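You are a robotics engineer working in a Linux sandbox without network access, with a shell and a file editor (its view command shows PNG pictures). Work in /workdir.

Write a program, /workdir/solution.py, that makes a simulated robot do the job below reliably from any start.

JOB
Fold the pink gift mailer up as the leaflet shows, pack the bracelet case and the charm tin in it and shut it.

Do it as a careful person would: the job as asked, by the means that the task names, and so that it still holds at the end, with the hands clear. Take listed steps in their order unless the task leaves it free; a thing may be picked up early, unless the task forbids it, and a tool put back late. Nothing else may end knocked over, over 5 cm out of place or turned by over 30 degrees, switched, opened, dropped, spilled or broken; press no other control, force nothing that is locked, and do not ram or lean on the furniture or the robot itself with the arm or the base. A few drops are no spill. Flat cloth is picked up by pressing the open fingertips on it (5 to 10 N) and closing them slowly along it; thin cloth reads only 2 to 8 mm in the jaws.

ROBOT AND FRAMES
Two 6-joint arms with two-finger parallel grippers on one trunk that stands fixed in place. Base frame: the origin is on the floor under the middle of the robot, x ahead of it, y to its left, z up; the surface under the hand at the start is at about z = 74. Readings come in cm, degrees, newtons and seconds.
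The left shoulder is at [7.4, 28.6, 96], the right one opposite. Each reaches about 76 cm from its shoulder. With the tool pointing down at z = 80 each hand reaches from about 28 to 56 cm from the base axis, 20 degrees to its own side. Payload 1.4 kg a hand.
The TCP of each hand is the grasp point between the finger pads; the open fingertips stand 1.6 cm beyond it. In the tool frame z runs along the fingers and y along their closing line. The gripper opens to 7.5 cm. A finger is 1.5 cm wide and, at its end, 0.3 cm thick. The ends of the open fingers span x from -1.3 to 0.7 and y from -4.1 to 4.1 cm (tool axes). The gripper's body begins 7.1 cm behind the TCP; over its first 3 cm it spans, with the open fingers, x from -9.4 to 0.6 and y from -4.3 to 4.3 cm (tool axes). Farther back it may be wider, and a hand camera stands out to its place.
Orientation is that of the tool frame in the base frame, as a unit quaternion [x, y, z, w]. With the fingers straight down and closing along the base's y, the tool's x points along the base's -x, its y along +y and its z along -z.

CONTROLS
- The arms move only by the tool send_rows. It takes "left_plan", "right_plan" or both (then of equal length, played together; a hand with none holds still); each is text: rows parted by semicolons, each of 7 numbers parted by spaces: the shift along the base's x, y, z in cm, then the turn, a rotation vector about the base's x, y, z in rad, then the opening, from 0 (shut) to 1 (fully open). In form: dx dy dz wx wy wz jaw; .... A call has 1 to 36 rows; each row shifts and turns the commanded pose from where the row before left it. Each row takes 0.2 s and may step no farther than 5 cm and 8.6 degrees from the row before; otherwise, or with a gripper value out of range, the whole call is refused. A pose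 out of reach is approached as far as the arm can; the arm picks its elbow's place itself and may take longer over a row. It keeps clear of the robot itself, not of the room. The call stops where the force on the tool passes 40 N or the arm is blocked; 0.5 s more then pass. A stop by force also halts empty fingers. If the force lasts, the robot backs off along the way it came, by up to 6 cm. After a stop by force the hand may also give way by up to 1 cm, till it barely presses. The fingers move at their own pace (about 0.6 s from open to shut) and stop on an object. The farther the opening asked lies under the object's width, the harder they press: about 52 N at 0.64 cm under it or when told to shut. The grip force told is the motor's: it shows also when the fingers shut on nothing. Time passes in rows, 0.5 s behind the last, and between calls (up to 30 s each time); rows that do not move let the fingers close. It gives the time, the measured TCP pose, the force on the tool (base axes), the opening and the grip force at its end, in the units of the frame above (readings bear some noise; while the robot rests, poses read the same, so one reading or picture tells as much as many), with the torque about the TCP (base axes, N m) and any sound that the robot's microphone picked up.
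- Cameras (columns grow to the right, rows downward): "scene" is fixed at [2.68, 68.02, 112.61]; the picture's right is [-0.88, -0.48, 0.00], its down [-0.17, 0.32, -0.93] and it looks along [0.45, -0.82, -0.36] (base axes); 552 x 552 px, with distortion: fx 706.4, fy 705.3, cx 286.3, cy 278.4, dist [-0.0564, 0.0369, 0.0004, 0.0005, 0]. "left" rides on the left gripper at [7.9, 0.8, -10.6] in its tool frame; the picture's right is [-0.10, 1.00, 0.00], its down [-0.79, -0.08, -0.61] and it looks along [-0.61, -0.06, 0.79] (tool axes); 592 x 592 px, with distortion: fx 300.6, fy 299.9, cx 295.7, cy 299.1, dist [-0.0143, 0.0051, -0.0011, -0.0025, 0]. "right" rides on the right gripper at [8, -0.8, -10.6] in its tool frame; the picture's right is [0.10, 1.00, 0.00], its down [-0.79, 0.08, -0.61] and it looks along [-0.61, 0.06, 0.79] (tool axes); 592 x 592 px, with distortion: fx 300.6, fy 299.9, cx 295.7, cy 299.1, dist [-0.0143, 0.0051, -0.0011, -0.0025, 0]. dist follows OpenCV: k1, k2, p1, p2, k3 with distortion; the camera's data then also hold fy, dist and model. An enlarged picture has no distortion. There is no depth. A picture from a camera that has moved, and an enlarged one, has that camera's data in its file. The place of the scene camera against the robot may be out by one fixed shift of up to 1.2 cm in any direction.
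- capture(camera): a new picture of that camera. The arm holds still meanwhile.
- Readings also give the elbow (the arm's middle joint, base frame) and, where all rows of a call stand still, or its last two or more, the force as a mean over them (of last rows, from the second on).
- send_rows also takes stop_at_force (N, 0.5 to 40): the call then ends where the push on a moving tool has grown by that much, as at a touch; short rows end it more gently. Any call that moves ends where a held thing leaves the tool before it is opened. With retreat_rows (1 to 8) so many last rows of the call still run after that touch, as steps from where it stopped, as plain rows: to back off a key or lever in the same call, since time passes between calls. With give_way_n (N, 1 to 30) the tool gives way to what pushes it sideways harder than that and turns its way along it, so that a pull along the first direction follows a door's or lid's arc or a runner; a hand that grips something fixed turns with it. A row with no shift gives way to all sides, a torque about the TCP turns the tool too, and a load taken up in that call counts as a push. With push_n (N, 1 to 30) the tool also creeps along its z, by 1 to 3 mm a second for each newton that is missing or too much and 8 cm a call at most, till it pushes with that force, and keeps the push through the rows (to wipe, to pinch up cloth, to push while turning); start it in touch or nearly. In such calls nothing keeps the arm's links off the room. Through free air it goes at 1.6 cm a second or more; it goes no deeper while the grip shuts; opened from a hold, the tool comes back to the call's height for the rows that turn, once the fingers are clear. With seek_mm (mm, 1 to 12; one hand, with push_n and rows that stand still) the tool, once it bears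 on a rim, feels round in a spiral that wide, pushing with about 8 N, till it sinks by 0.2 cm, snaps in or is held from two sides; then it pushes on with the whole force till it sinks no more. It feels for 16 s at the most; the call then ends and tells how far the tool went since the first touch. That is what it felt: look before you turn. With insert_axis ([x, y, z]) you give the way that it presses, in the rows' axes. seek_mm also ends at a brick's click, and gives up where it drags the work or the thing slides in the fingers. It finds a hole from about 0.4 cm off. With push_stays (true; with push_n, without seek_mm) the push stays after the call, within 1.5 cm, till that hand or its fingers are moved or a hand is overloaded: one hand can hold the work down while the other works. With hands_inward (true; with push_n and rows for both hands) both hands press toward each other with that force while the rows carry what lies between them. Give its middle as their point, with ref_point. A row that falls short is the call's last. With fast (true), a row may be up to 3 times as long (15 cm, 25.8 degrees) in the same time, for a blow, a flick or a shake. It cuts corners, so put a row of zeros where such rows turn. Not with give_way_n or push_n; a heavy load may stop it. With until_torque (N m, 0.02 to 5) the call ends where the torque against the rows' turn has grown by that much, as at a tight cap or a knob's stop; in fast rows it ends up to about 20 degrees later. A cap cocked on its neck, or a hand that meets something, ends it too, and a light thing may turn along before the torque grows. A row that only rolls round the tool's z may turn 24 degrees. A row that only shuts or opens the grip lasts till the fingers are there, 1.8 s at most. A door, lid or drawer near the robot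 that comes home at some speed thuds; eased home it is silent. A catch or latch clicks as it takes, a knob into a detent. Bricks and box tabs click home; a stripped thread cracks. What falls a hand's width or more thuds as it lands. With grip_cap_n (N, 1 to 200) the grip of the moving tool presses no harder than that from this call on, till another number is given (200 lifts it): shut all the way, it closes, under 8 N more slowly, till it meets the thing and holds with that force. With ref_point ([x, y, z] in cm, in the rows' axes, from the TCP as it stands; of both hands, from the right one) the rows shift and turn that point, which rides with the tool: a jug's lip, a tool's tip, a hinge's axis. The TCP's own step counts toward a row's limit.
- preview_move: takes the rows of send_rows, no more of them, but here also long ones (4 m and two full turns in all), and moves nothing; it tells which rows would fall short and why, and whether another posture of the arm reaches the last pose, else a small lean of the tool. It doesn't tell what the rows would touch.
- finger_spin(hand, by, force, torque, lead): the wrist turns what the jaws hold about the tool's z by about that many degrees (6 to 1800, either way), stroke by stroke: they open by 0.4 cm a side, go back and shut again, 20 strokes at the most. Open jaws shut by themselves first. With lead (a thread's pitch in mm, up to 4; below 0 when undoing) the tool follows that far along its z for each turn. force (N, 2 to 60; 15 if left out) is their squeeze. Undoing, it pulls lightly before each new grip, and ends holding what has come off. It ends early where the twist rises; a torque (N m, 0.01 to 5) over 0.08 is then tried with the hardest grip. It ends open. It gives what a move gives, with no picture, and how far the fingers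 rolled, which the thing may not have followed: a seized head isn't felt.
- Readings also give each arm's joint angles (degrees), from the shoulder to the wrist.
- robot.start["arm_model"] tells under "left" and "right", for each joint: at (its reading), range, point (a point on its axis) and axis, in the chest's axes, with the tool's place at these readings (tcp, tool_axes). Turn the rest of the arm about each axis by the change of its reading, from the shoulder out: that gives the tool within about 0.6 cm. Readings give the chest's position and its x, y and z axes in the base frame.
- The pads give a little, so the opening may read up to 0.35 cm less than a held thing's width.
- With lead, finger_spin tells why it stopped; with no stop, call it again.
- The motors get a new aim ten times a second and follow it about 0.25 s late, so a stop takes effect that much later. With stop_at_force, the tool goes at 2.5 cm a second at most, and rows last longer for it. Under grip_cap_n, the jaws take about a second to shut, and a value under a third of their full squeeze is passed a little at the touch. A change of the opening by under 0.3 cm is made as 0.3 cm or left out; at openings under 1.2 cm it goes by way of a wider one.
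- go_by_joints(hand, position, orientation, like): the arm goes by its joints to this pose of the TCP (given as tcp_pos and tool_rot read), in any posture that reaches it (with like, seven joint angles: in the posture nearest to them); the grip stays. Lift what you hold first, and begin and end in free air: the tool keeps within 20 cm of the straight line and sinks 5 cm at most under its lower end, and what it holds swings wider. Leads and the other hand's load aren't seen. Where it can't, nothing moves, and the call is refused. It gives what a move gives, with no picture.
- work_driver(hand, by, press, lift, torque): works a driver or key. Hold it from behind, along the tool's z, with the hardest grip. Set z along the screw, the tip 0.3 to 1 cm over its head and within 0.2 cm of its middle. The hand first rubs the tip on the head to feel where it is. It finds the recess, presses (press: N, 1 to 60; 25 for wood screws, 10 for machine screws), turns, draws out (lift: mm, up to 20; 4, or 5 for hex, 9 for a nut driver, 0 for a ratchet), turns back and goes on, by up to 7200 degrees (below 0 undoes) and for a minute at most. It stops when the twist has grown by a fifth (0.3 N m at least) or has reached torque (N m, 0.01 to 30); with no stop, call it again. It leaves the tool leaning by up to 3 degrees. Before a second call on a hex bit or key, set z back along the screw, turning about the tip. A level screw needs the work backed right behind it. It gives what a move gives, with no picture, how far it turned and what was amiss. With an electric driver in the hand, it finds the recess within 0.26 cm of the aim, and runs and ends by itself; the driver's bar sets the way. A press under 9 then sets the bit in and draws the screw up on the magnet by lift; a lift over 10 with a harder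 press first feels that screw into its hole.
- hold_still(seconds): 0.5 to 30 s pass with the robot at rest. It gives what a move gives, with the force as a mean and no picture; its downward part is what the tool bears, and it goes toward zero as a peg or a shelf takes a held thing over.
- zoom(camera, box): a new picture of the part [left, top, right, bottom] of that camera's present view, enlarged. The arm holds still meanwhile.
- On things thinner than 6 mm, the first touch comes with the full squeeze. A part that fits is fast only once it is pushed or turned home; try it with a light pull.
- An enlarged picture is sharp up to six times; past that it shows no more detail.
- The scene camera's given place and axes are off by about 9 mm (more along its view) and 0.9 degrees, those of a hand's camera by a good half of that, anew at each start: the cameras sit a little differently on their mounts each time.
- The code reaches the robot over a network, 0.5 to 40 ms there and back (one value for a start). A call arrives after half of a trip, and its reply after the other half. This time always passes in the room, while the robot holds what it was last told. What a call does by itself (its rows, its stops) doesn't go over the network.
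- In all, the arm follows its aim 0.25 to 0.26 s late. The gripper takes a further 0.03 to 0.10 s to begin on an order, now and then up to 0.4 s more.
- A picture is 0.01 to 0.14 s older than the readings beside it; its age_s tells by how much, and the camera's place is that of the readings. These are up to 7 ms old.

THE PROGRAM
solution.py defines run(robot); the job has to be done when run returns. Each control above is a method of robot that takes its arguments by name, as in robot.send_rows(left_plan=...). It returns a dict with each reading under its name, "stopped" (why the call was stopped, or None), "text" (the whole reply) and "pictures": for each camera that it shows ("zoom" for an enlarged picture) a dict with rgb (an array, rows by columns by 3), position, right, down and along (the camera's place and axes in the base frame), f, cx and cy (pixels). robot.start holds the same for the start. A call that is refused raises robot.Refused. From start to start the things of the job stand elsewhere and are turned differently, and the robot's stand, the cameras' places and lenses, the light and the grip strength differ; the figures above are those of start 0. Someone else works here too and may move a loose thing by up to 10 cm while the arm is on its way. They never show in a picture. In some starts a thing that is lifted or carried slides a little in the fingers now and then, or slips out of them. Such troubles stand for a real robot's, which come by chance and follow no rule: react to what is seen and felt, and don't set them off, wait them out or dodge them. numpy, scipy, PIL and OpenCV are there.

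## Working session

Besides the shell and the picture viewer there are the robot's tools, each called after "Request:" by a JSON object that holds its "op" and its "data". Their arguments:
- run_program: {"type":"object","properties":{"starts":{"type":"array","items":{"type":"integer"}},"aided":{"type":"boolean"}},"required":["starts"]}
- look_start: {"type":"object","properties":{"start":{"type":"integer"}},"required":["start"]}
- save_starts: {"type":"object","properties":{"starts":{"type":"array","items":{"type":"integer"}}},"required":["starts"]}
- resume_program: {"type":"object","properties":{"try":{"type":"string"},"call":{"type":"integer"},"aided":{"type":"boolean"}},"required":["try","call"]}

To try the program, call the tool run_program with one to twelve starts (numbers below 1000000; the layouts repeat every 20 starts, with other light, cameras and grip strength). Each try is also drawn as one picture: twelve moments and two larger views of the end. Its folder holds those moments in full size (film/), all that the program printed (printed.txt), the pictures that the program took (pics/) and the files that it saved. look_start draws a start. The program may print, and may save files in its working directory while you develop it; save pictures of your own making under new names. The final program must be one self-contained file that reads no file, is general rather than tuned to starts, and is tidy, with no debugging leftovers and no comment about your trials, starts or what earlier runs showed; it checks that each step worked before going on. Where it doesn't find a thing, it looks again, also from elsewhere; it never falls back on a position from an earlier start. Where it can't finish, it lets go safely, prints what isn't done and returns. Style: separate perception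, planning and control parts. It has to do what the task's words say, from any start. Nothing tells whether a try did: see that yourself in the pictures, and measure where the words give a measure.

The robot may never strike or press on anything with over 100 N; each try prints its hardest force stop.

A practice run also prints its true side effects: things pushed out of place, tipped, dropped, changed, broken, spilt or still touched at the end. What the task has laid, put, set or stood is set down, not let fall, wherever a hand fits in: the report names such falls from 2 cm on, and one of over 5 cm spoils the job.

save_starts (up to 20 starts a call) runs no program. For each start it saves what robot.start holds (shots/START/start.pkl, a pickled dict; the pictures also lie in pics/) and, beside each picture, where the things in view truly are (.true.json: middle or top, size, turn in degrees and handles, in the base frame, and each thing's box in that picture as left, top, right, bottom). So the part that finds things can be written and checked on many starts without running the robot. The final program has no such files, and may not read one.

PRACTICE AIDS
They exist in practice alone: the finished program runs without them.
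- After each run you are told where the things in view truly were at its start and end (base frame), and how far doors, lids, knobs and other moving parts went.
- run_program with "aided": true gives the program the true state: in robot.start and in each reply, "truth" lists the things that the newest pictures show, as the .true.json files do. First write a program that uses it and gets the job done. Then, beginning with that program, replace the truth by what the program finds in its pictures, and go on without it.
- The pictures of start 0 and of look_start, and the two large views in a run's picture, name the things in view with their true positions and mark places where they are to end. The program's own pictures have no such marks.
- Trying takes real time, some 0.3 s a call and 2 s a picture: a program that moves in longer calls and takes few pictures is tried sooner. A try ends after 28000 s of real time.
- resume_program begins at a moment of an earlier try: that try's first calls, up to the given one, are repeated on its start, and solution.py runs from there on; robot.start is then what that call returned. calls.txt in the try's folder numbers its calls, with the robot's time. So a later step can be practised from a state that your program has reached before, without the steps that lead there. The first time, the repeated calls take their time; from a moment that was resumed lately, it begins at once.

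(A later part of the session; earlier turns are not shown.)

```bash
cd /workdir; sed -n 1,330p src/e_planning.py
```

```text
# =============================================================================
# Planning
# =============================================================================

OWN = {"left": 1, "right": -1}
OTHER = {"left": "right", "right": "left"}
SETTING_TIME = 8.0
ROLLED_WALL = 1.2       # the most that the jaws read on the front wall with its inner wall down
EAR_BERTH = 3.7         # how far outside an ear the finger comes down
SIGHT = vec(1.7, 0, 16.7)       # the tool point in the middle of the camera's clear view
FLANK = TIP + (-1.2, -0.9, -2.0)        # a tool point on the outside of a shut finger


def tool_pose(point, heading, lean=0.0, toward=0.0, ref=TIP):
    """The tool with its point ref at a place, turned by heading and leaning toward a bearing."""
    rotation = turn(vec(-sin(toward), cos(toward), 0), lean) @ turn(EZ, heading) @ FINGERS_DOWN
    return frame(rotation, np.asarray(point, float) - rotation @ ref)


def fingertip(side, gap):
    """The tool point at the end of one finger."""
    return TIP + (0, side * (gap / 2 + 0.12), 0)


def on_table(point, heading, lean=0.0, toward=0.0, jaw=None, push=(0, 0, 0), ref=TIP):
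    """A station in the base's axes, with its height from the table."""
    return Station(tool_pose(np.add(point, (0, 0, TABLE)), heading, lean, toward, ref), jaw, push, ref)


def touches(station, points, margin=0.3):
    """Whether the hand at a station would meet any of these points."""
    x, y, z = carry(invert(station.pose), points).T
    depth, beside = TIP[2] - z + margin, np.abs(y) - station.jaw / 2
    fingers = ((depth > 0) & (x > -0.6 - 1.02 * depth - margin) & (x < 0.8 + margin)
               & (beside > -margin) & (beside < 0.35 + 0.35 * depth + margin) & (depth < 9))
    body = (depth >= 9) & (depth < 26) & (x > -9.7) & (x < np.where(depth > 10.6, 11.3, 1)) & (np.abs(y) < 4.8)
    return (fingers | body).any()


class Crease:
    """The place where a panel that lies on the table is worked: on its hinge, facing out by a bearing."""

    def __init__(self, x, y, bearing, width):
        self.origin, self.bearing, self.width = vec(x, y, 0), bearing, width
        self.out = vec(cos(bearing), sin(bearing), 0)

    def point(self, out, up):
        return self.origin + out * self.out + up * EZ


class Mover:
    """Ways of the hands about the mailer, and looks at it."""

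    def __init__(self, robot):
        self.control = Control(robot)
        self.estimate = self.control.estimate
        self.parked = {}
        self.mount_known = set()
        self.sightings = {}
        self.lost = False
        self.fixed = set()      # hinges that are held in place
        self.unsure = {}        # hinges that the next look has to find, each within a range
        self.hoped = {}         # angles at which the next look may show them held
        self.surveys = 0

    @property
    def pose(self):
        return self.estimate.mean[Estimate.POSE].copy()

    @property
    def room(self):
        return self.control.room

    @property
    def locked(self):
        return "front" in self.fixed

    @property
    def closed(self):
        return "lid" in self.fixed

    def angle(self, hinge):
        return self.estimate.angles[hinge]

    def loose(self, hinge):
        """Whether a crease is free to move: not held in place, nor shut in by the raised front wall."""
        return hinge not in self.fixed and not (hinge.endswith("front ear") and self.angle("front") > 25)

    def at(self, point, heading, lean=0.0, toward=0.0, jaw=None, push=(0, 0, 0), ref=TIP, mailer=None):
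        """A station in the mailer's axes, with its height from the table."""
        x, y, yaw = self.pose if mailer is None else mailer
        base = frame(turn(EZ, yaw), (x, y, TABLE))
        return Station(base @ tool_pose(point, heading, lean, toward, ref), jaw, base[:3, :3] @ vec(*push), ref)

    def folded(self, panel, **angles):
        """A panel's pose in the mailer's axes, with some hinges at other angles."""
        return panel_frames(frame(None, EZ * CARD / 2), {**self.estimate.angles, **angles})[panel]

    def travel_height(self):
        """A height at which the fingertips clear the mailer as it stands."""
        frames = self.estimate.frames()
        return 3.0 + max(carry(frames[name], np.c_[panel.outline, np.zeros(len(panel.outline))])[:, 2].max()
                         for name, panel in PANELS.items())

    def raised(self, hand, station, height):
        """A station lifted to a height, and leant if it is out of reach or too near the stands there."""
        point = vec(*station.point[:2], max(height, station.point[2]))
        axis = unit(np.cross(EZ, self.control.arms[hand].points[0] - point))
        rotations = [turn(axis, lean) @ station.pose[:3, :3] for lean in (0, 8, 16, 24, -8, -16)]
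        return min((Station(frame(rotation, point - rotation @ station.ref), station.jaw, ref=station.ref) for rotation in rotations),
                   key=lambda leant: self.control.crowding(hand, leant))

    def rise(self, hand, height=None):
        now, height = self.control.station[hand], height or self.travel_height()
        if carry(now.pose, TIP)[2] < height - 0.5:
            self.control.move(hand, self.raised(hand, now, height), exact=False)

    def come_over(self, hand, station, height=None):
        height = height or self.travel_height()
        self.rise(hand, height)
        self.control.swing(**{hand: self.raised(hand, station, height)})

    def park(self, *hands):
        """Takes hands out to their own sides."""
        away = [hand for hand in hands if self.control.station[hand] is not self.parked.get(hand)]
        for hand in away:
            self.rise(hand, self.travel_height() + 3)
        if away:
            self.control.swing(**{hand: on_table((29, OWN[hand] * 38, 18), -OWN[hand] * 20) for hand in away})
        self.parked.update({hand: self.control.station[hand] for hand in away})

    def hold_down(self, hand, x, y, heading, lean, toward, force=20):
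        def press(height, push=0):
            return self.at((x, y, height), heading, lean, toward, 0, (0, 0, -push))

        self.come_over(hand, press(2))
        self.control.move(hand, press(1.2))
        self.control.bear_down(hand, press(CARD, force))

    def let_go(self, hand, jaw=4):
        self.control.grip(hand, jaw, rows=3)
        self.rise(hand)

    def back_off(self):
        """Hand by hand, lets go of the card, draws back along the fingers and lifts them clear."""
        control = self.control
        for hand in HANDS:
            now = control.station[hand]
            with suppress(Trouble):
                if carry(now.pose, TIP)[2] < self.travel_height() - 0.5:
                    free = Station(now.pose, min(control.opening(hand) + 2.5, JAW) * (control.opening(hand) > 0.12), ref=now.ref)
                    control.move(hand, free, rest=4, exact=False, grip_cap_n=200)
                    control.move(hand, free.shifted(-4 * now.pose[:3, 2]), step=1.5, exact=False)
            with suppress(Trouble):
                self.rise(hand)

    @contextmanager
    def guarded(self):
        """Frames a piece of work, and backs off if it goes wrong."""
        try:
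            yield
        except Trouble as trouble:
            print(f"Backing off: {trouble}.")
            self.back_off()

    # ---- looking

    @contextmanager
    def checked(self, hand, y, changed=None, side=1):
        """Frames a piece of work, and looks at what came of it even if it went wrong."""
        with self.guarded():
            yield
        self.look(hand, y, changed, side)

    def within_reach(self, hand, view):
        """A view, moved toward the middle of the hand's range for as far as it must be."""
        way = vec(36, OWN[hand] * 10, view.point[2] + 3) - view.point
        for share in np.linspace(0, 1, 9):
            moved = self.raised(hand, view.shifted(share * way), 0)
            if self.control.crowding(hand, moved) < 0.5:
                break
        return moved

    def standing(self, *hinges):
        """Where to look for those of some folded creases that may have been brushed."""
        return {hinge: (self.angle(hinge) - 32, min(self.angle(hinge) + 10, 102)) for hinge in hinges
                if self.angle(hinge) > 45 and self.loose(hinge)}

    def fix(self, angles):
        """Notes that some hinges are held at these angles."""
        for hinge, angle in angles.items():
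            self.estimate.expect(hinge, angle, 0.5)
            self.unsure.pop(hinge, None)
        self.fixed.update(angles)

    def picture_from(self, hand, station):
        self.control.swing(**{hand: station})
        if hand not in self.mount_known and self.estimate.see_fingertips(self.control.picture(hand, (170, 190, 430, 450))):
            self.mount_known.add(hand)
        return self.control.picture(hand)

    def look(self, hand, y, changed=None, side=1, alone=True):
        """Looks down on the mailer at y from two sides and brings the estimate up to date."""
        s = OWN[hand]
        self.unsure.update(changed or {})
        if alone:
            self.rise(hand)
            self.park(OTHER[hand])
        for back in (0, 9):
            views = [self.at((0, y, 3 + back / 2), -s * 90, 14 + back, s * 90, JAW, ref=SIGHT),
                     self.at((2.5 * side - 1.5, y, 3 + back / 2), -s * 15, 10 + back, s * 150, JAW, ref=SIGHT)]
            self.rise(hand)
            pictures = [self.picture_from(hand, self.within_reach(hand, view)) for view in views]
            self.estimate.loosen(1.0, 3.0)
            for hinge in HINGES:
                self.estimate.slacken(hinge, 1.5 if self.angle(hinge) > 3 and hinge not in self.fixed else 0.2)
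            if self.hoped and self.estimate.shows(pictures, self.hoped):
                self.fix(self.hoped)
            if self.closed or self.estimate.track(pictures, self.unsure):
                self.unsure, self.hoped, self.lost = {}, {}, False
                return pictures
        raise Trouble("the mailer is not where it was seen")

    def pictures_of_table(self):
        """Pictures of the whole table, from somewhat other places each time."""
        pictures, (dx, swerve) = [], ((0, 0), (-2, -25), (2, 25))[self.surveys % 3]
        self.surveys += 1
        for hand in HANDS:
            self.park(*HANDS)
            s = OWN[hand]
            for x, y, heading in ((40, 10, -20), (28, 6, -35), (38, 24, -90), (39, 39, -85), (36, 52, -75)):
                views = [self.raised(hand, on_table((x + k * dx, s * y, 18), s * (heading + k * swerve), jaw=JAW), self.travel_height())
                         for k in (1, 0)]
                pictures.append(self.picture_from(hand, min(views, key=lambda view: self.control.crowding(hand, view))))
        self.park(*HANDS)
        return sorted(pictures, key=lambda picture: -(picture.contrast.colour > 0).sum())

    def note_things(self, pictures, things):
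        """Keeps the best sighting of each thing; returns the things that were seen."""
        seen = []
        for thing in things:
            fit, place, yaw = max((thing.find(*view) for view in self.estimate.views(pictures)), key=lambda f: f[0])
            if fit > 0.78:
                self.sightings[thing] = (place, yaw)
                seen.append(thing)
        return seen

    def survey(self):
        """Finds the blank, the free part of the table and the things to pack."""
        pictures = self.pictures_of_table()
        if not self.estimate.fit_pose(pictures):
            raise Trouble("the flat mailer is not to be seen")
        things = [(self.sightings[thing][0], thing.radius) for thing in self.note_things(pictures, THINGS)]
        self.control.room = Room(self.estimate.views(pictures), surface_points(self.estimate.frames(), 1.0), things)
        self.lost = False

    def find_mailer(self):
        """Looks all over the table for the mailer, and at every crease that may have given way."""
        pictures = self.pictures_of_table()
        for hinge, angle in self.estimate.angles.items():
            if angle > 3 and self.loose(hinge):
                self.unsure.setdefault(hinge, (max(angle - 30, 0), angle + 14))
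        self.estimate.loosen(10, 15)
        self.estimate.track(pictures, self.unsure)
        self.look("left", 0)
        self.look("right", -16)

    def calibrate(self):
        """Learns each arm's errors from close pictures of the blank, in postures like those of the work."""
        x = min(38, self.room.stands[np.abs(self.room.y) < 22].min() - 13)
        self.estimate.loosen(1.0, 3.0)
        for hand in ("right", "left"):
            self.park(OTHER[hand])
            s = OWN[hand]
            for dx, y, z, heading, lean, toward in ((3, 16, 8, 0, 40, 90), (6, 12, 6, 10, 10, 170), (0, 2, 8, -95, 25, 90),
                                                    (7, 8, 6, -80, 5, 150), (-8, 8, 6, -85, 0, 0), (0, 8, 8, -60, 15, -90)):
                station = on_table((x + dx, s * y + self.pose[1] - 5, z), s * heading, lean, s * toward, JAW)
                if not self.control.crowding(hand, station):
                    self.estimate.fit_pose([self.picture_from(hand, station)])


class Folder(Mover):
    """The folds."""

    def lift_edge(self, hand, crease, heading):
        """Bends a flat panel up: one fingertip pins its parent while the other pad carries its edge."""
        control, width, span, force = self.control, crease.width, JAW - 0.85, max(26 - 2 * self.control.overloads, 22)
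        inner = -np.sign(vec(-sin(heading), cos(heading), 0) @ crease.out)

        def pinch(roll, gap, press, jaw, height=0.0):
            return self.at(crease.point(width - span, CARD + height), heading, roll, crease.bearing + 180,
                           jaw, (0, 0, -press), fingertip(inner, gap))

        def squeeze(roll, jaw, lift):
            above = roll + 4 * (control.opening(hand) < JAW - 0.5)
            path = [(above, control.station[hand].jaw)] * 2 + [(above, JAW)] * 2 + [(roll, JAW)] * 2 + [(roll, jaw)] * 4
            return control.press_along(hand, [pinch(r, span - 0.2, force, opening) for r, opening in path], lift, chunk=10)

        def edge(angle):
            return vec(held - width * (1 - cos(angle)) + 0.15 * sin(angle), width * sin(angle) - 0.15 * cos(angle) - 0.15)

        self.come_over(hand, pinch(2, JAW, 0, JAW))
        control.move(hand, pinch(2, JAW, 0, JAW, 1.4), grip_cap_n=13)
        lift = control.bear_down(hand, pinch(2, JAW, force, JAW), 0.8)
        for roll in np.arange(2, -4.5, -1.2):
            lift = squeeze(roll, span - 1.1, lift)
            if control.opening(hand) > span - 0.9:
                break
        for deeper in (1.8, 1.1):
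            caught, roll = control.opening(hand), roll - deeper
            lift = squeeze(roll, width - 1, lift)
            if control.opening(hand) < caught + 0.15:
                break
        gap = held = control.opening(hand)
        offset, slant = edge(0) @ vec(sin(2.6), cos(2.6)), roll + 2.6
        for angles in ((4, 8, 12), (16, 20, 24), (27, 30, 33)):
            if control.opening(hand) < max(gap, width) - 0.6:
                break
            stations = []
            for angle in angles:
                gap = np.sqrt(edge(angle) @ edge(angle) - offset ** 2)
                roll = slant + np.degrees(np.arctan2(*edge(angle)[::-1]) - np.arctan2(offset, gap))
                stations.append(pinch(roll, gap, force, width - 1))
            lift = control.press_along(hand, stations, lift)
        else:
            control.wait(SETTING_TIME / 2)
        control.move(hand, pinch(roll, JAW, 8, JAW, lift / 2), pinch(min(roll, 12), JAW, 5, JAW),
                     pinch(np.clip(roll, 0, 10), JAW, 0, JAW, 3), step=0.8)
```

```bash
cd /workdir; sed -n 1,110p runs/101_start311/log.txt | cut -c1-200; ls runs/101_start311 runs/101_start311/pics | head -80
```

```text
STEP #0 find the blank  t=0 [40.  0.  0.]
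  #3 park:130  l[-11.2 38. 18. ] lag[-0.2 -0. -0. ] F[5. 1. 1.] r[-11.1 -38.1 18. ] lag[-0.1 -0.1 -0. ] F[4. -1. 1.] box 32.3 -1.7 74.1 y-12 t0 | 
  #4 picture_from:198  l[0.2 10.1 18. ] lag[0.2 0.1 0. ] F[-7. 4. -2.] | 
  #7 picture_from:198  l[-12.3 6.1 18. ] lag[-0.3 0.1 -0. ] F[6. -4. 1.] | 
  #10 picture_from:198  l[-2.3 24.1 17.9] lag[-0.3 0.1 -0.1] F[5. -2. 2.] | 
  #13 picture_from:198  l[-1.2 39.1 17.9] lag[-0.2 0.1 -0.1] F[4. -0. 0.] | 
  #16 picture_from:198  l[-4. 52.1 18.1] lag[-0. 0.1 0.1] F[-5. -3. -1.] | 
  #19 park:130  l[-11.1 38.2 18. ] lag[-0.1 0.2 0. ] F[4. 1. 0.] | 
  #20 picture_from:198  r[0.1 -9.9 18.1] lag[0.1 0.1 0.1] F[-7. -4. -2.] | 
  #23 picture_from:198  r[-12.2 -6.2 18. ] lag[-0.2 -0.2 -0. ] F[4. 4. 1.] | 
  #25 picture_from:198  r[-2.2 -23.9 17.9] lag[-0.2 0.1 -0.1] F[6. 2. 0.] | 
  #27 picture_from:198  r[-1.1 -39. 18. ] lag[-0.1 0. 0. ] F[1. 0. 2.] | 
  #29 picture_from:198  r[-4. -52.1 18. ] lag[0. -0.1 0. ] F[-6. 4. -2.] | 
  #31 park:130  r[-11.1 -38.1 18. ] lag[-0.1 -0.1 -0. ] F[5. -2. 1.] | 
THING #31 bracelet case [ 35.9 -46.5] err[-0.1 -0. ] -0 tilt0
THING #31 charm tin [25.7 30.1] err[-0.   0.1] 16 tilt0
STEP #31 lay out the blank  t=42 [ 32.3  -1.9 -11.9]
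  #32 picture_from:198  r[6.4 -6.2 8.1] lag[-0.1 -0.4 0.1] F[-1. -1. 2.] | 
  #34 picture_from:198  r[14.8 -9.8 6.1] lag[0.1 0.4 0.1] F[-5. -4. 0.] | 
  #36 picture_from:198  r[0.1 -13.4 5.9] lag[-0.2 -0.2 -0.1] F[3. 3. -2.] | 
  #38 picture_from:198  r[8.2 -11.2 7.9] lag[0.1 0.3 -0.1] F[-4. -5. 0.] | 
  #40 park:130  r[5. -35.9 18. ] lag[0.1 -0.1 -0. ] F[4. 1. 0.] | 
  #41 picture_from:198  l[5.4 13. 7.8] lag[-0.3 0.5 -0.2] F[-4. -0. 0.] | 
  #43 picture_from:198  l[9.8 8.9 6.1] lag[0.2 -0.4 0.1] F[-6. 2. 1.] | 
  #45 picture_from:198  l[5.8 -1.4 7.7] lag[-0.2 0.3 -0.3] F[9. -4. -0.] | 
  #47 picture_from:198  l[12. 5.5 6.2] lag[0.2 -0.3 0.2] F[-10. 4. -0.] | 
  #49 picture_from:198  l[-3. 2.8 5.8] lag[-0.1 0.4 -0.2] F[5. -4. -2.] | 
  #51 picture_from:198  l[-12.1 30.3 0.9] lag[0.2 0.4 -0.1] F[4. 2. 0.] | 
THING #52 charm tin [25.9 30.1] err[0.2 0.1] 16 tilt0
  #53 come_over:122  l[-12.6 30.9 7. ] lag[-0.3 0.1 0. ] F[3. 2. -0.] | 
  #54 slide_thing:84  l[-12.9 30.9 3.4] lag[-0.6 0.1 0.2] F[-0. -0. 1.] | 
  #55 slide_thing:85  l[-12.1 30.8 3.1] lag[-0.3 0.1 0.1] F[-4. 0. 2.] | 
  #56 slide_thing:86  l[-12.5 30.8 2.7] lag[-0.2 0.1 0.1] F[-1. -1. 2.] | 
  #57 slide_thing:86  l[-12.4 30.8 2.4] lag[-0.1 0. 0.1] F[-0. 1. 3.] | 
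  #58 slide_thing:86  l[-12.4 30.8 2.1] lag[-0.1 0. 0.1] F[-0. 0. 3.] | 
  #59 slide_thing:86  l[-12.4 30.8 1.9] lag[-0.1 0. 0.2] F[1. 1. 3.] | 
  #60 slide_thing:86  l[-12.4 30.8 1.6] lag[-0.1 0.1 0.2] F[-0. -0. 3.] | 
  #61 slide_thing:86  l[-12.3 30.8 1.3] lag[-0.1 0.1 0.2] F[-0. 1. 4.] | 
  #62 slide_thing:86  l[-12.4 30.8 0.9] lag[-0.1 0.1 0.1] F[-0. -0. 3.] | 
  #63 slide_thing:86  l[-12.4 30.8 0.6] lag[-0.1 0.1 0.1] F[0. -0. 4.] | 
  #64 slide_thing:86  l[-12.5 30.8 0.3] lag[-0.2 0.1 0.1] F[-1. 0. 7.] | 
  #65 slide_thing:86  l[-12.5 30.9 0.3] lag[-0.3 0.1 0.4] F[-1. -2. 22.] | 
  #66 slide_thing:86  l[-12.5 30.7 0.3] lag[-0.2 -0. -0.2] F[-3. -0. 1.] | 
  #67 slide_thing:86  l[-12.5 30.7 0.3] lag[-0.3 -0. 0.1] F[-1. -2. 23.] | 
  #68 slide_thing:86  l[-12.5 30.7 0.3] lag[-0.2 -0. -0.2] F[2. -0. 4.] | 
  #69 slide_thing:86  l[-12.6 30.7 0.3] lag[-0.3 -0. 0.1] F[0. -2. 16.] | 
  #70 slide_thing:86  l[-12.5 30.7 0.3] lag[-0.2 -0. -0.1] F[0. -1. 9.] | 
  #71 slide_thing:86  l[-12.5 30.7 0.3] lag[-0.2 -0. 0. ] F[3. -3. 13.] | 
  #72 slide_thing:89  l[-13. 31.1 0.1] lag[-0.1 -2.9 -0.2] F[3. -18. 35.] | 
  STOP 73 stopped in row 2 (left hand): the force on the tool passed its limit at 43 N (the readings [0.0, -1.8, 22.0] [0.1, -0.3, -0.5]
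  #73 slide_thing:89  l[-12.6 31. 0.4] lag[0. -0. -0.] F[0. -2. 22.] | 
TROUBLE #73 a move was cut short: stopped in row 2 (left hand): the force on the tool passed its limit at 43 N (the readin work:247 > set_out:76 > bring_side:41 > bring_mailer:36 > clear_way:111 > sli
  #74 back_off:153  l[-12.6 30.9 0.4] lag[0. -0. -0.] F[1. -2. 22.] | 
  #75 back_off:154  l[-12.8 31.7 3.9] lag[-0.1 0.1 -0.5] F[-1. -2. -4.] | 
STEP #75 find the mailer again  t=105 [ 31.7  -1.8 -11.7]
  #76 rise:117  l[-12.6 31.7 5.8] lag[0. 0.1 -0.4] F[-1. -1. -2.] | 
  #79 park:130  l[-10.3 38.4 17.9] lag[0.4 0. -0.1] F[-4. -2. -2.] r[4.7 -36.1 18. ] lag[0. -0. -0.] F[5. -0. 1.] | 
  #80 picture_from:198  l[4. 12.6 18. ] lag[0.2 -0.2 0. ] F[-7. 2. -2.] | 
  #82 picture_from:198  l[-7.1 6.7 18. ] lag[0. 0.3 -0. ] F[5. -4. 1.] | 
  #84 picture_from:198  l[-1.2 26. 17.9] lag[-0.2 -0.1 -0.1] F[4. -1. 1.] | 
  #86 picture_from:198  l[-3.2 40.7 17.9] lag[-0.2 -0.3 -0.1] F[5. 0. 1.] | 
  #88 picture_from:198  l[-6.4 53.8 18.1] lag[0.2 0.3 0.1] F[-4. -4. -0.] | 
  #90 park:130  l[-10.8 38.5 18. ] lag[-0.1 0.1 0. ] F[4. 3. 1.] | 
  #91 picture_from:198  r[8. -6.8 18.1] lag[0.1 0. 0.1] F[-6. -5. -2.] | 
  #93 picture_from:198  r[-4.7 -5.5 18. ] lag[0. -0.2 0. ] F[2. 4. 1.] | 
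  #95 picture_from:198  r[8.5 -21. 18. ] lag[-0.2 -0.1 -0. ] F[4. 3. 1.] | 
  #97 picture_from:198  r[14.8 -35. 18. ] lag[0.1 -0. 0. ] F[-6. -0. -2.] | 
  #99 picture_from:198  r[14.3 -48.4 18.1] lag[-0. -0. 0.1] F[-6. 2. -2.] | 
  #101 park:130  r[4.6 -36.2 18.1] lag[-0.1 -0.2 0.1] F[4. -0. 2.] | 
LOOK #101 right ok pose[ 32.2  -1.9 -11.8] err[-0.1 -0.2  0.2]
  #102 picture_from:198  l[-0.2 0.3 3.1] lag[-0.2 0.3 0.1] F[-5. 3. -2.] | 
  #104 picture_from:198  l[1. -0.3 3.1] lag[-0. -0.3 0.1] F[0. -1. 1.] | 
LOOK #105 left ok pose[ 31.8  -1.9 -11.7] err[-0.5 -0.2  0.3]
  #106 park:130  l[-10.7 38.3 17.9] lag[0.1 -0.2 -0.1] F[5. 1. 0.] | 
  #107 picture_from:198  r[-0.1 -16.4 2.9] lag[-0.1 -0.4 -0.1] F[4. 3. 1.] | 
  #109 picture_from:198  r[0.5 -16.1 3. ] lag[-0.5 -0.1 0. ] F[-4. -3. -2.] | 
LOOK #110 right ok pose[ 32.3  -2.  -12.1] err[ 0.  -0.3 -0.1]
STEP #110 lay out the blank  t=169 [ 32.3  -2.  -12.1]
  #111 picture_from:198  r[6.3 -6.3 8. ] lag[-0.2 -0.5 -0. ] F[-4. -3. 1.] | 
  #113 picture_from:198  r[14.8 -10. 6.1] lag[0.1 0.5 0.1] F[-6. -3. 0.] | 
  #115 picture_from:198  r[0. -13.4 5.9] lag[-0.1 -0.1 -0.1] F[4. 4. -2.] | 
  #117 picture_from:198  r[8. -11.2 8. ] lag[0.1 0.3 -0. ] F[-4. -4. 1.] | 
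  #119 park:130  r[4.8 -35.9 18. ] lag[0.2 -0.1 -0. ] F[4. -0. 1.] | 
  #120 picture_from:198  l[5.5 12.7 7.8] lag[-0.2 0.2 -0.2] F[-5. -0. 1.] | 
  #122 picture_from:198  l[9.8 8.8 6.2] lag[0.3 -0.5 0.2] F[-6. 2. 0.] | 
  #124 picture_from:198  l[5.7 -1.5 7.7] lag[-0.1 0.3 -0.3] F[5. -2. -1.] | 
  #126 picture_from:198  l[11.6 5.3 6.1] lag[0.2 -0.5 0.1] F[-11. 5. 0.] | 
  #128 picture_from:198  l[-3. 2.8 5.9] lag[-0.1 0.3 -0.1] F[5. -4. -2.] | 
  #130 picture_from:198  l[-11.8 30.2 1. ] lag[0.3 0.3 -0. ] F[4. 2. 0.] | 
THING #131 charm tin [26.4 36.2] err[0.2 0.2] 19 tilt0
  #132 picture_from:198  l[-12.8 36. 1. ] lag[0. 0. -0.] F[-4. -2. 0.] | 
THING #133 charm tin [26.8 36.1] err[0.6 0.1] 19 tilt0
  #134 come_over:122  l[6.5 6.1 5.1] lag[-0.3 0.3 0.1] F[-7. 2. 2.] | 
  #135 slide_mailer:140  l[6.4 5.9 2.1] lag[-0.4 0.1 0.2] F[-0. 0. 3.] | 
  #136 slide_mailer:141  l[7. 5.8 1.9] lag[-0.1 0.1 0.1] F[-7. 2. 2.] | 
  #137 slide_mailer:142  l[6.6 5.9 1.5] lag[-0.2 0.1 0.2] F[-1. -0. 2.] | 
  #138 slide_mailer:142  l[6.7 5.9 1.2] lag[-0.1 0.1 0.2] F[-2. -0. 2.] | 
  #139 slide_mailer:142  l[6.8 5.9 0.9] lag[-0. 0.1 0.2] F[-0. -0. 3.] | 
  #140 slide_mailer:142  l[6.7 5.9 0.6] lag[-0.1 0.1 0.2] F[-3. 1. 3.] | 
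  #141 slide_mailer:142  l[6.7 5.9 0.5] lag[-0.1 0.1 0.4] F[1. -1. 6.] | 
  #142 slide_mailer:142  l[6.6 5.9 0.4] lag[-0.2 0.1 0.6] F[-7. 3. 14.] | 
  #143 slide_mailer:142  l[6.6 6. 0.4] lag[-0.2 0.2 -0.3] F[2. -1. 15.] | 
  #144 slide_mailer:142  l[6.6 6. 0.4] lag[-0.2 0.2 -0.3] F[3. -2. 14.] | 
  #145 come_over:122  r[6. -26. 5.2] lag[-0.5 -0.2 0.2] F[0. -0. 2.] | 
  #146 slide_mailer:140  r[6.1 -25.9 2. ] lag[-0.4 -0.1 0.1] F[-1. -1. 2.] | 
  #147 slide_mailer:141  r[6.7 -25.8 1.8] lag[-0.1 -0.2 0. ] F[-3. -1. 1.] | 
  #148 slide_mailer:142  r[6.3 -25.9 1.4] lag[-0.2 -0.1 0.1] F[-0. -1. 2.] | 
  #149 slide_mailer:142  r[6.4 -25.9 1.1] lag[-0.1 -0.1 0.1] F[-0. -0. 2.] | 
  #150 slide_mailer:142  r[6.4 -25.9 0.9] lag[-0.1 -0.1 0.2] F[-0. -0. 3.] | 
  #151 slide_mailer:142  r[6.3 -25.9 0.6] lag[-0.2 -0.1 0.2] F[-0. 0. 7.] | 
runs/101_start311:
calls.txt
ck_000.pkl
ck_031.pkl
ck_075.pkl
ck_1025.pkl
ck_1055.pkl
ck_110.pkl
ck_1104.pkl
ck_191.pkl
ck_212.pkl
ck_295.pkl
ck_388.pkl
ck_409.pkl
ck_429.pkl
ck_485.pkl
ck_505.pkl
ck_633.pkl
ck_690.pkl
ck_781.pkl
ck_908.pkl
ck_963.pkl
film
film.png
log.txt
look_101.pkl
look_1023.pkl
look_105.pkl
look_1053.pkl
look_1071.pkl
look_110.pkl
look_167.pkl
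look_212.pkl
look_241.pkl
look_264.pkl
look_295.pkl
look_333.pkl
look_357.pkl
look_388.pkl
look_409.pkl
look_429.pkl
look_465.pkl
look_485.pkl
look_505.pkl
look_543.pkl
look_574.pkl
look_633.pkl
look_669.pkl
look_690.pkl
look_725.pkl
look_749.pkl
look_781.pkl
look_820.pkl
look_853.pkl
look_878.pkl
look_908.pkl
look_932.pkl
look_963.pkl
look_997.pkl
pics
printed.txt
shut_1104.pkl
shut_1128.pkl
solution.py
thing_031.pkl
thing_052.pkl
thing_1000.pkl
thing_1003.pkl
thing_1025.pkl
thing_1028.pkl
thing_1031.pkl
thing_1055.pkl
thing_131.pkl
thing_133.pkl

runs/101_start311/pics:
000_left.json
000_left.png
000_right.json
000_right.png
```

```bash
cd /workdir; sed -n 330,630p src/e_planning.py
```

```text
    def fold_over(self, hand, crease, heading, lean, toward, start, end, push):
        """Carries a lifted panel over, well past upright, and lets the crease set."""
        control, width = self.control, crease.width

        def finger(out, up, push=(0, 0)):
            return self.at(crease.point(out, up), heading, lean, toward, 0, push[0] * crease.out + push[1] * EZ)

        def on_edge(angle):
            return finger(width * cos(angle) + 0.45, low + max(width * sin(angle) - 0.95, 0), (angle / 30 - push, 2))

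        def on_face(angle, force=0):
            radius = width - np.interp(angle, (100, 150), (0.9, 1.5))
            return finger(radius * cos(angle), CARD / 2 + radius * sin(angle), (-force * sin(angle), force * cos(angle)))

        low = 0.5
        if start < 25:
            self.come_over(hand, finger(-2.5, 3))
            control.move(hand, finger(-2.5, 2), grip_cap_n=200)
            low = control.feel_down(hand, finger(-2.5, CARD), 0.9) + 0.05
            control.move(hand, finger(-2.5, 4.5), finger(width + 1.5, 4.5))
        else:
            self.come_over(hand, finger(width + 1.5, 3))
        control.move(hand, finger(width + 1.5, 2), grip_cap_n=200)
        control.move(hand, finger(width + 1.4, low), finger(width * cos(start) + 0.5, low),
                     *[on_edge(a) for a in np.arange(start, 66, 10)], step=0.6)
        control.move(hand, *[on_face(a, 3 + max(110 - a, 0) / 15) for a in [*range(80, end, 10), end]], step=1.5)
        control.settle(hand, on_face(end, 3))
        control.wait(SETTING_TIME)
        control.move(hand, *[on_face(a) for a in range(end - 10, int(0.6 * end) - 10, -10)], finger(3.5, width - 0.9), step=1.5)

    def grip_side(self, hand, side, y):
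        """Takes a standing side wall by its top edge and keeps it nearly upright."""
        def grip(angle, jaw):
            station = self.at((side * (SIDE_X + 3.0 / np.tan(np.radians(angle))), y, 4.0), -OWN[hand] * 90, 35,
                              OWN[hand] * 90, jaw)
            tilt = small_frame(0.0, self.estimate.floor[:3, 1] * side * 4, station.point)
            return Station(tilt @ station.pose, jaw)

        angle = self.estimate.angles[SIDES[side] + " side"]
        self.come_over(hand, grip(angle, 4))
        self.control.move(hand, grip(angle, 4), step=2, grip_cap_n=30)
        self.control.move(hand, grip(86, 0), rest=5)

    @staticmethod
    def at_ear(side, end, angle, force=0.0, clear=0.7):
        """The place of a shut finger so far clear of an ear's outer face."""
        along, normal = vec(-side * sin(angle), end * cos(angle), 0), vec(side * cos(angle), end * sin(angle), 0)
        point = vec(side * (SIDE_X + 0.15), end * EAR_Y, 2.5) + np.interp(angle, (90, 140), (4.8, 3.9)) * along + clear * normal
        return point, -end * 90, 38, end * 90, 0, -force * normal

    def sweep_ear(self, hand, side, end, start, stop):
        """Sweeps an ear in, well past square, and lets the crease set."""
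        control = self.control

        def finger(*place):
            return self.at(*self.at_ear(side, end, *place))

        self.come_over(hand, finger(start, 0, EAR_BERTH))
        control.move(hand, finger(start, 0, EAR_BERTH))
        if control.trail(hand)[2] > 0.9:
            raise Trouble("the finger came down on the ear")
        control.move(hand, *[finger(a, max(a, 0) / 70) for a in [*np.arange(start, stop, 15), stop]], step=1.0)
        control.settle(hand, finger(stop, stop / 70))
        control.wait(SETTING_TIME)
        control.move(hand, *[finger(a) for a in (120, 100, 80, 60)], step=1.5)

    def astride_front(self, z, jaw, push=0):
        """The left hand's fingers on either side of the front wall."""
        return self.at((0, 7.3, z), 0, jaw=jaw, push=(0, 0, -push))

    def roll_front(self):
        """Stands the front wall up and rolls its inner wall down over the ears; ends with both between the left fingers."""
        control = self.control

        def side_grip(x, z, jaw, push=0):
            return self.at((-x, -1.8, z), 90, 30, -90, jaw, (0, 0, -push))

        def finger(y, z, gap=0.0, which=-1):
            return self.at((0, y, z), 0, 48, 90, gap, ref=fingertip(which, gap))

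        def on_inner(roll, inner, radius, lean):
            """One fingertip presses the inner wall while the other backs the front wall."""
            panel = self.folded("inner", front=90, roll=roll, inner=inner)
            point = carry(panel, (0, INNER_Y + radius, -0.3))
            gap = np.clip((7.95 - point[1]) / cos(lean) + 0.6, 3 if roll + inner < 140 else 0, JAW)
            return self.at(point, 0, lean, 90, gap, 18 / (radius + 0.6) * panel[:3, 2], fingertip(-1, gap))

        flat = self.angle("front") < 25
        self.come_over("left", finger(21.5, 9))
        self.come_over("right", side_grip(9.3, 8, 4))
        control.move("right", side_grip(9.3, 1.6, 4), step=2, grip_cap_n=40)
        control.move("right", side_grip(SIDE_X, 1.3, 0), rest=5)
        control.move("right", side_grip(SIDE_X, 1.3, 0, 18))
        if flat:
            control.move("left", finger(21.5, 2), grip_cap_n=60)
            control.move("left", finger(20.5, 0.5), finger(18.8, 0.5), finger(18.0, 1.6), step=0.6)
            control.move("left", finger(15.4, 5.4), finger(12, 8.4), finger(8.6, 9.6, 3), step=0.8)
            for stage in ((12, 18, 3.2, 48), (28, 26, 3.2, 46), (40, 36, 3.1, 42)):
                control.move("left", on_inner(*stage), step=0.5)
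        else:
            control.move("left", finger(20, 9, JAW, 1), finger(16, 2.4, JAW, 1), grip_cap_n=60)
            control.move("left", finger(8.2, 2.6, JAW, 1), step=0.8)
        for stage in ((48, 44, 2.8, 38), (54, 56, 2.9, 32), (62, 68, 3.4, 26), (68, 78, 3.8, 16), (70, 92, 3.7, 7), (70, 102, 3.7, 3)):
            control.move("left", on_inner(*stage), step=0.5)
        control.move("left", self.astride_front(2.3, 1.4), rest=3, grip_cap_n=12)
        control.move("left", self.astride_front(1.8, 0.2), rest=6, step=0.6, grip_cap_n=20)
        for _ in range(4):
            if control.opening("left") > ROLLED_WALL:       # the tabs are wedged on the floor: take the wall lower down
                gap = control.opening("left") + 1
                control.move("left", self.astride_front(2, gap), self.astride_front(2, gap), self.astride_front(0.9, gap, 4),
                             step=0.5, grip_cap_n=200)
                control.grip("left", 0)
        if control.opening("left") > ROLLED_WALL:
            raise Trouble("the inner wall does not come up to the front wall")
        control.move("right", side_grip(SIDE_X, 1.5, 0), rest=2)
        control.grip("right", 3, rows=3)
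        control.move("right", side_grip(SIDE_X, 9, 3))

    def across_front(self, z, push=0, lean=64):
        """The flank of a right finger laid across the top of the rolled wall."""
        return self.at((-4.4, 7.0, z), -25, lean, -105, 0, (0, -0.1 * push, -push), FLANK)

    def work_wall_down(self):
        """The right hand bears on top of the rolled wall while the left works the inner wall to and fro over its slots."""
        control = self.control
        control.swing(right=self.across_front(11).shifted(-6 * EY))
        control.move("right", self.across_front(8))
        control.move("right", self.across_front(6.7), step=0.5)
        for push, lean, squeeze in ((14, 64, 10), (21, 64, 10), (26, 64, 10), (26, 66, 10), (29, 66, 20), (29, 68, 10), (32, 68, 30)):
            control.move("right", self.across_front(6.3, push, lean), step=0.5, rest=1)
            control.move("left", self.astride_front(2.0, 1.3), rest=4, grip_cap_n=60)
            control.move("left", self.astride_front(2.0, 0.2), rest=6, grip_cap_n=squeeze)
            control.move("left", self.astride_front(1.6, 0.2, 15), rest=2)
            if control.clicked:
                break
        control.grip("left", 0.2, rows=2, grip_cap_n=40)
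        control.move("right", self.across_front(6.7), self.across_front(9), step=1)
        control.move("right", self.across_front(11).shifted(-8 * EY))
        self.park("right")
        control.move("left", self.astride_front(2.0, 2.5), rest=3, grip_cap_n=60)
        self.let_go("left", 4)

    def from_above(self, y, z, push=0):
        """The shut left fingers over the tray's middle line."""
        return self.at((0, y, z), -90, 10, -90, 0, (0, 0, -push))

    def press_front(self, *places):
        """Presses straight down on the front wall's top, at one y after another till its tabs are home."""
        control = self.control
        self.come_over("left", self.from_above(places[0], 9))
        for y in places:
            control.move("left", self.from_above(y, 7.6), step=1, grip_cap_n=200)
            control.bear_down("left", self.from_above(y, WALL + CARD, 28), 1.2)
            control.wait(SETTING_TIME / 2)
            slipped_off = carry(control.pose("left"), TIP)[2] < TABLE + WALL - 0.9
            control.move("left", self.from_above(y, 7.6), step=1)
            if control.clicked and not slipped_off:
                break

    def level_lid(self):
        """Presses the lid's front end down till it is level with the walls."""
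        above, level = self.from_above(5.4, 7.6), self.from_above(5.4, WALL + CARD - 0.1)
        self.control.move("left", above, level, step=0.6)
        self.control.settle("left", level)
        self.control.move("left", above, step=1)

    def pinch_front(self):
        """The left hand holds the tray down by its front wall."""
        self.come_over("left", self.astride_front(8, 4))
        self.control.move("left", self.astride_front(3.8, 4), step=2, grip_cap_n=20)
        self.control.grip("left", 0)
        self.control.move("left", self.astride_front(3.8, 0, 5))

    def lid_point(self, panel, y, back, lid, flap=0.0, out=0.0):
        """A point on the middle line of a panel behind the floor, so far off its outer face (mailer axes)."""
        return carry(self.folded(panel, back=back, lid=lid, flap=flap), (0, y, -out))

    def lid_lies(self):
        """Whether the lid's end is too near the table for a finger to pass under it."""
        return self.lid_point("lid", FLAP_Y, self.angle("back"), self.angle("lid"))[2] < 2.1

    def lift_lid(self):
        """Lifts the lid by its flap till it stays off the table."""
        control, flap = self.control, self.estimate.angles["flap"]

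        def grip(back, jaw, depth=2.3):
            lid = min(back / 2, 8)
            lean = max(90 - flap - back - lid, -16)
            return self.at(self.lid_point("flap", FLAP_END + depth, back, lid, 90 - lean - back - lid), 0, lean, -90, jaw)

        self.come_over("right", grip(0, 3, -2))
        control.move("right", grip(0, 3, -2), grip(0, 3), step=1.5, grip_cap_n=30)
        control.grip("right", 0)
        control.move("right", *[grip(back, 0) for back in range(6, 43, 6)], step=1.5, exact=False)
        control.wait(4)
        control.move("right", *[grip(back, 0) for back in (36, 30, 24, 18)], step=1.5, exact=False)
        control.grip("right", 3, rows=3)
        control.move("right", grip(18, 3, -3))

    def behind_lid(self, back, lid, radius, lean=48):
        """The right fingertips on the lid's outer face, so far from its hinge."""
        return self.at(self.lid_point("lid", LID_Y - radius, back, lid, out=0.45), 0, lean, -90, 0)

    def raise_back(self):
        """Takes the lid from below and pushes the back wall upright."""
        control, angles, lean = self.control, self.estimate.angles, 48
        along, under = vec(0, sin(lean), -cos(lean)), vec(0, -cos(lean), -sin(lean))

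        def finger(point):
            return self.at(np.maximum(point, (0, -99, 1.3)), 0, lean, -90, 0)

        def under_end(rise):
            end = self.lid_point("lid", FLAP_Y, angles["back"] + 0.6 * rise, angles["lid"] + 0.4 * rise)
            return end + 2 * along + 0.65 * under

        rises = np.arange(0, 76 - angles["back"] - angles["lid"], 6)
        if len(rises):
            start = under_end(0) + (0, -0.5, -0.7)
            self.come_over("right", finger(start - 7 * EY))
            control.move("right", finger(start - 7 * EY + 2 * EZ), step=2)
            control.move("right", finger(start - 4 * EY), step=0.8)
            control.settle("right", finger(start - 4 * EY), tries=1, within=0.3)
            control.move("right", control.station["right"].shifted(4 * self.estimate.floor[:3, 1]), step=1)
            control.move("right", *[finger(under_end(rise)) for rise in rises], finger((0, -14, 14)), step=1.5)
        else:
            self.come_over("right", finger((0, -17, 12)), TABLE + 14)
        for point in ((0, -11.4, 10), (0, -10, 5), (0, -8.2, 5)):
            control.move("right", finger(point), step=1.5)
        control.settle("right", finger((0, -8.2, 5)), tries=1)

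    def on_lid(self, angle, radius, lean=48, gap=0.0, force=None):
        """A right fingertip that presses the lid so far from its hinge, with the back wall upright."""
        force = 22 / radius if force is None else force
        return self.at(self.lid_point("lid", LID_Y - radius, 90, angle, out=0.2), 0, lean, -90, gap,
                       force * vec(0, cos(angle), -sin(angle)), fingertip(1, gap))

    def astride_lid(self, angle, force=None):
        """One right finger presses the lid while the other backs the back wall."""
        return self.on_lid(angle, np.interp(angle, (60, 75, 90), (6.5, 7.0, 7.3)), np.interp(angle, (60, 90), (38, 12)), JAW, force)

    def backstop(self, held, z=5.3, lean=55, gap=1.8, push=0):
        """A left finger before the front wall, with the mailer where that hand held it."""
        return self.at((0, 7.7, z), 0, lean, 90, gap, (0, -push, 0), fingertip(1, gap), held)

    def set_backstop(self, held):
        """The left hand lets go of the front wall and leans out of the lid's way, but keeps the tray from sliding."""
        self.control.move("left", self.backstop(held, 3.8, 0, 1.2), rest=2)
        self.control.move("left", *[self.backstop(held, z, lean, 3) for z, lean in ((4.2, 0), (5.2, 15), (5.3, 55))],
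                          self.backstop(held), step=1)

    def bend_lid(self, held):
        """With the back wall pushed upright: bends the lid over, and opens the fingers to stand astride its hinge."""
        control, on_lid = self.control, self.on_lid
        control.move("right", self.behind_lid(78, 0, 0.0), self.behind_lid(80, 3, 6), on_lid(5, 7.5), on_lid(15, 7.5), step=1)
        self.set_backstop(held)
        control.move("right", *[on_lid(angle, 7.5) for angle in (25, 35, 42, 52)], step=0.8)
        control.move("right", on_lid(54, 7.3, 24), on_lid(54, 7, 24, JAW), step=0.8, rest=3)

    def catch_lid(self, held):
        """Comes from behind at a lid that has sprung half open, and pushes the back wall upright with the lower finger."""
        def lower_finger(y, push=0):
            return self.at((0, y, 4.6), 0, 64, -90, JAW, (0, push, 0), fingertip(-1, JAW))

        self.set_backstop(held)
        self.come_over("right", lower_finger(-18.5), TABLE + 12)
        self.control.move("right", lower_finger(-18.5), step=2)
        self.control.move("right", lower_finger(-11), lower_finger(-8, 4), step=0.8)
        self.control.settle("right", lower_finger(-8, 4), tries=2)

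    def tuck_flap(self, held):
        """With the tray set between both hands: brings the lid down with its flap behind the front wall."""
        control, astride = self.control, self.astride_lid

        def tip(y, z, push=0):
            return self.at((0, y + slid, z), 0, 55, 90, 0, (0, -push, 0), mailer=held)

        def on_flap(angle):
            return tip(*self.lid_point("flap", FLAP_Y - 3.5, 90, 59, angle, out=0.3)[1:], max(angle - 65, 0) / 14)

        control.move("right", astride(60), step=0.8)
        control.move("left", self.backstop(held, 4.9, push=8))
        control.settle("right", astride(60))
        slid = control.trail("left")[1]
        control.move("left", tip(12.5, 6.5), tip(14, 11), tip(12, 14.5), on_flap(35), step=2)
        control.move("left", *[on_flap(angle) for angle in (50, 60, 70, 80, 90, 100, 112)], step=0.8)
        lag = control.trail("left")[1]
        control.move_both(step=0.8, left=[tip(y - lag, z, 3) for y, z in ((5.4, 9.1), (5.6, 7.9), (6.1, 7.3), (6.7, 7.2))],
                          right=[astride(angle, 5) for angle in (66, 72, 77, 80)])
        control.move("left", tip(12, 8.5), step=1.5)
        control.move("right", astride(84, 8), step=0.6)
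        control.wait(4)
        control.move("right", astride(80, 0), step=0.6)
        control.move("right", astride(80, 0).shifted((0, -1.5, 0)), astride(80, 0).shifted((0, -5, 8)), step=1.5)
```

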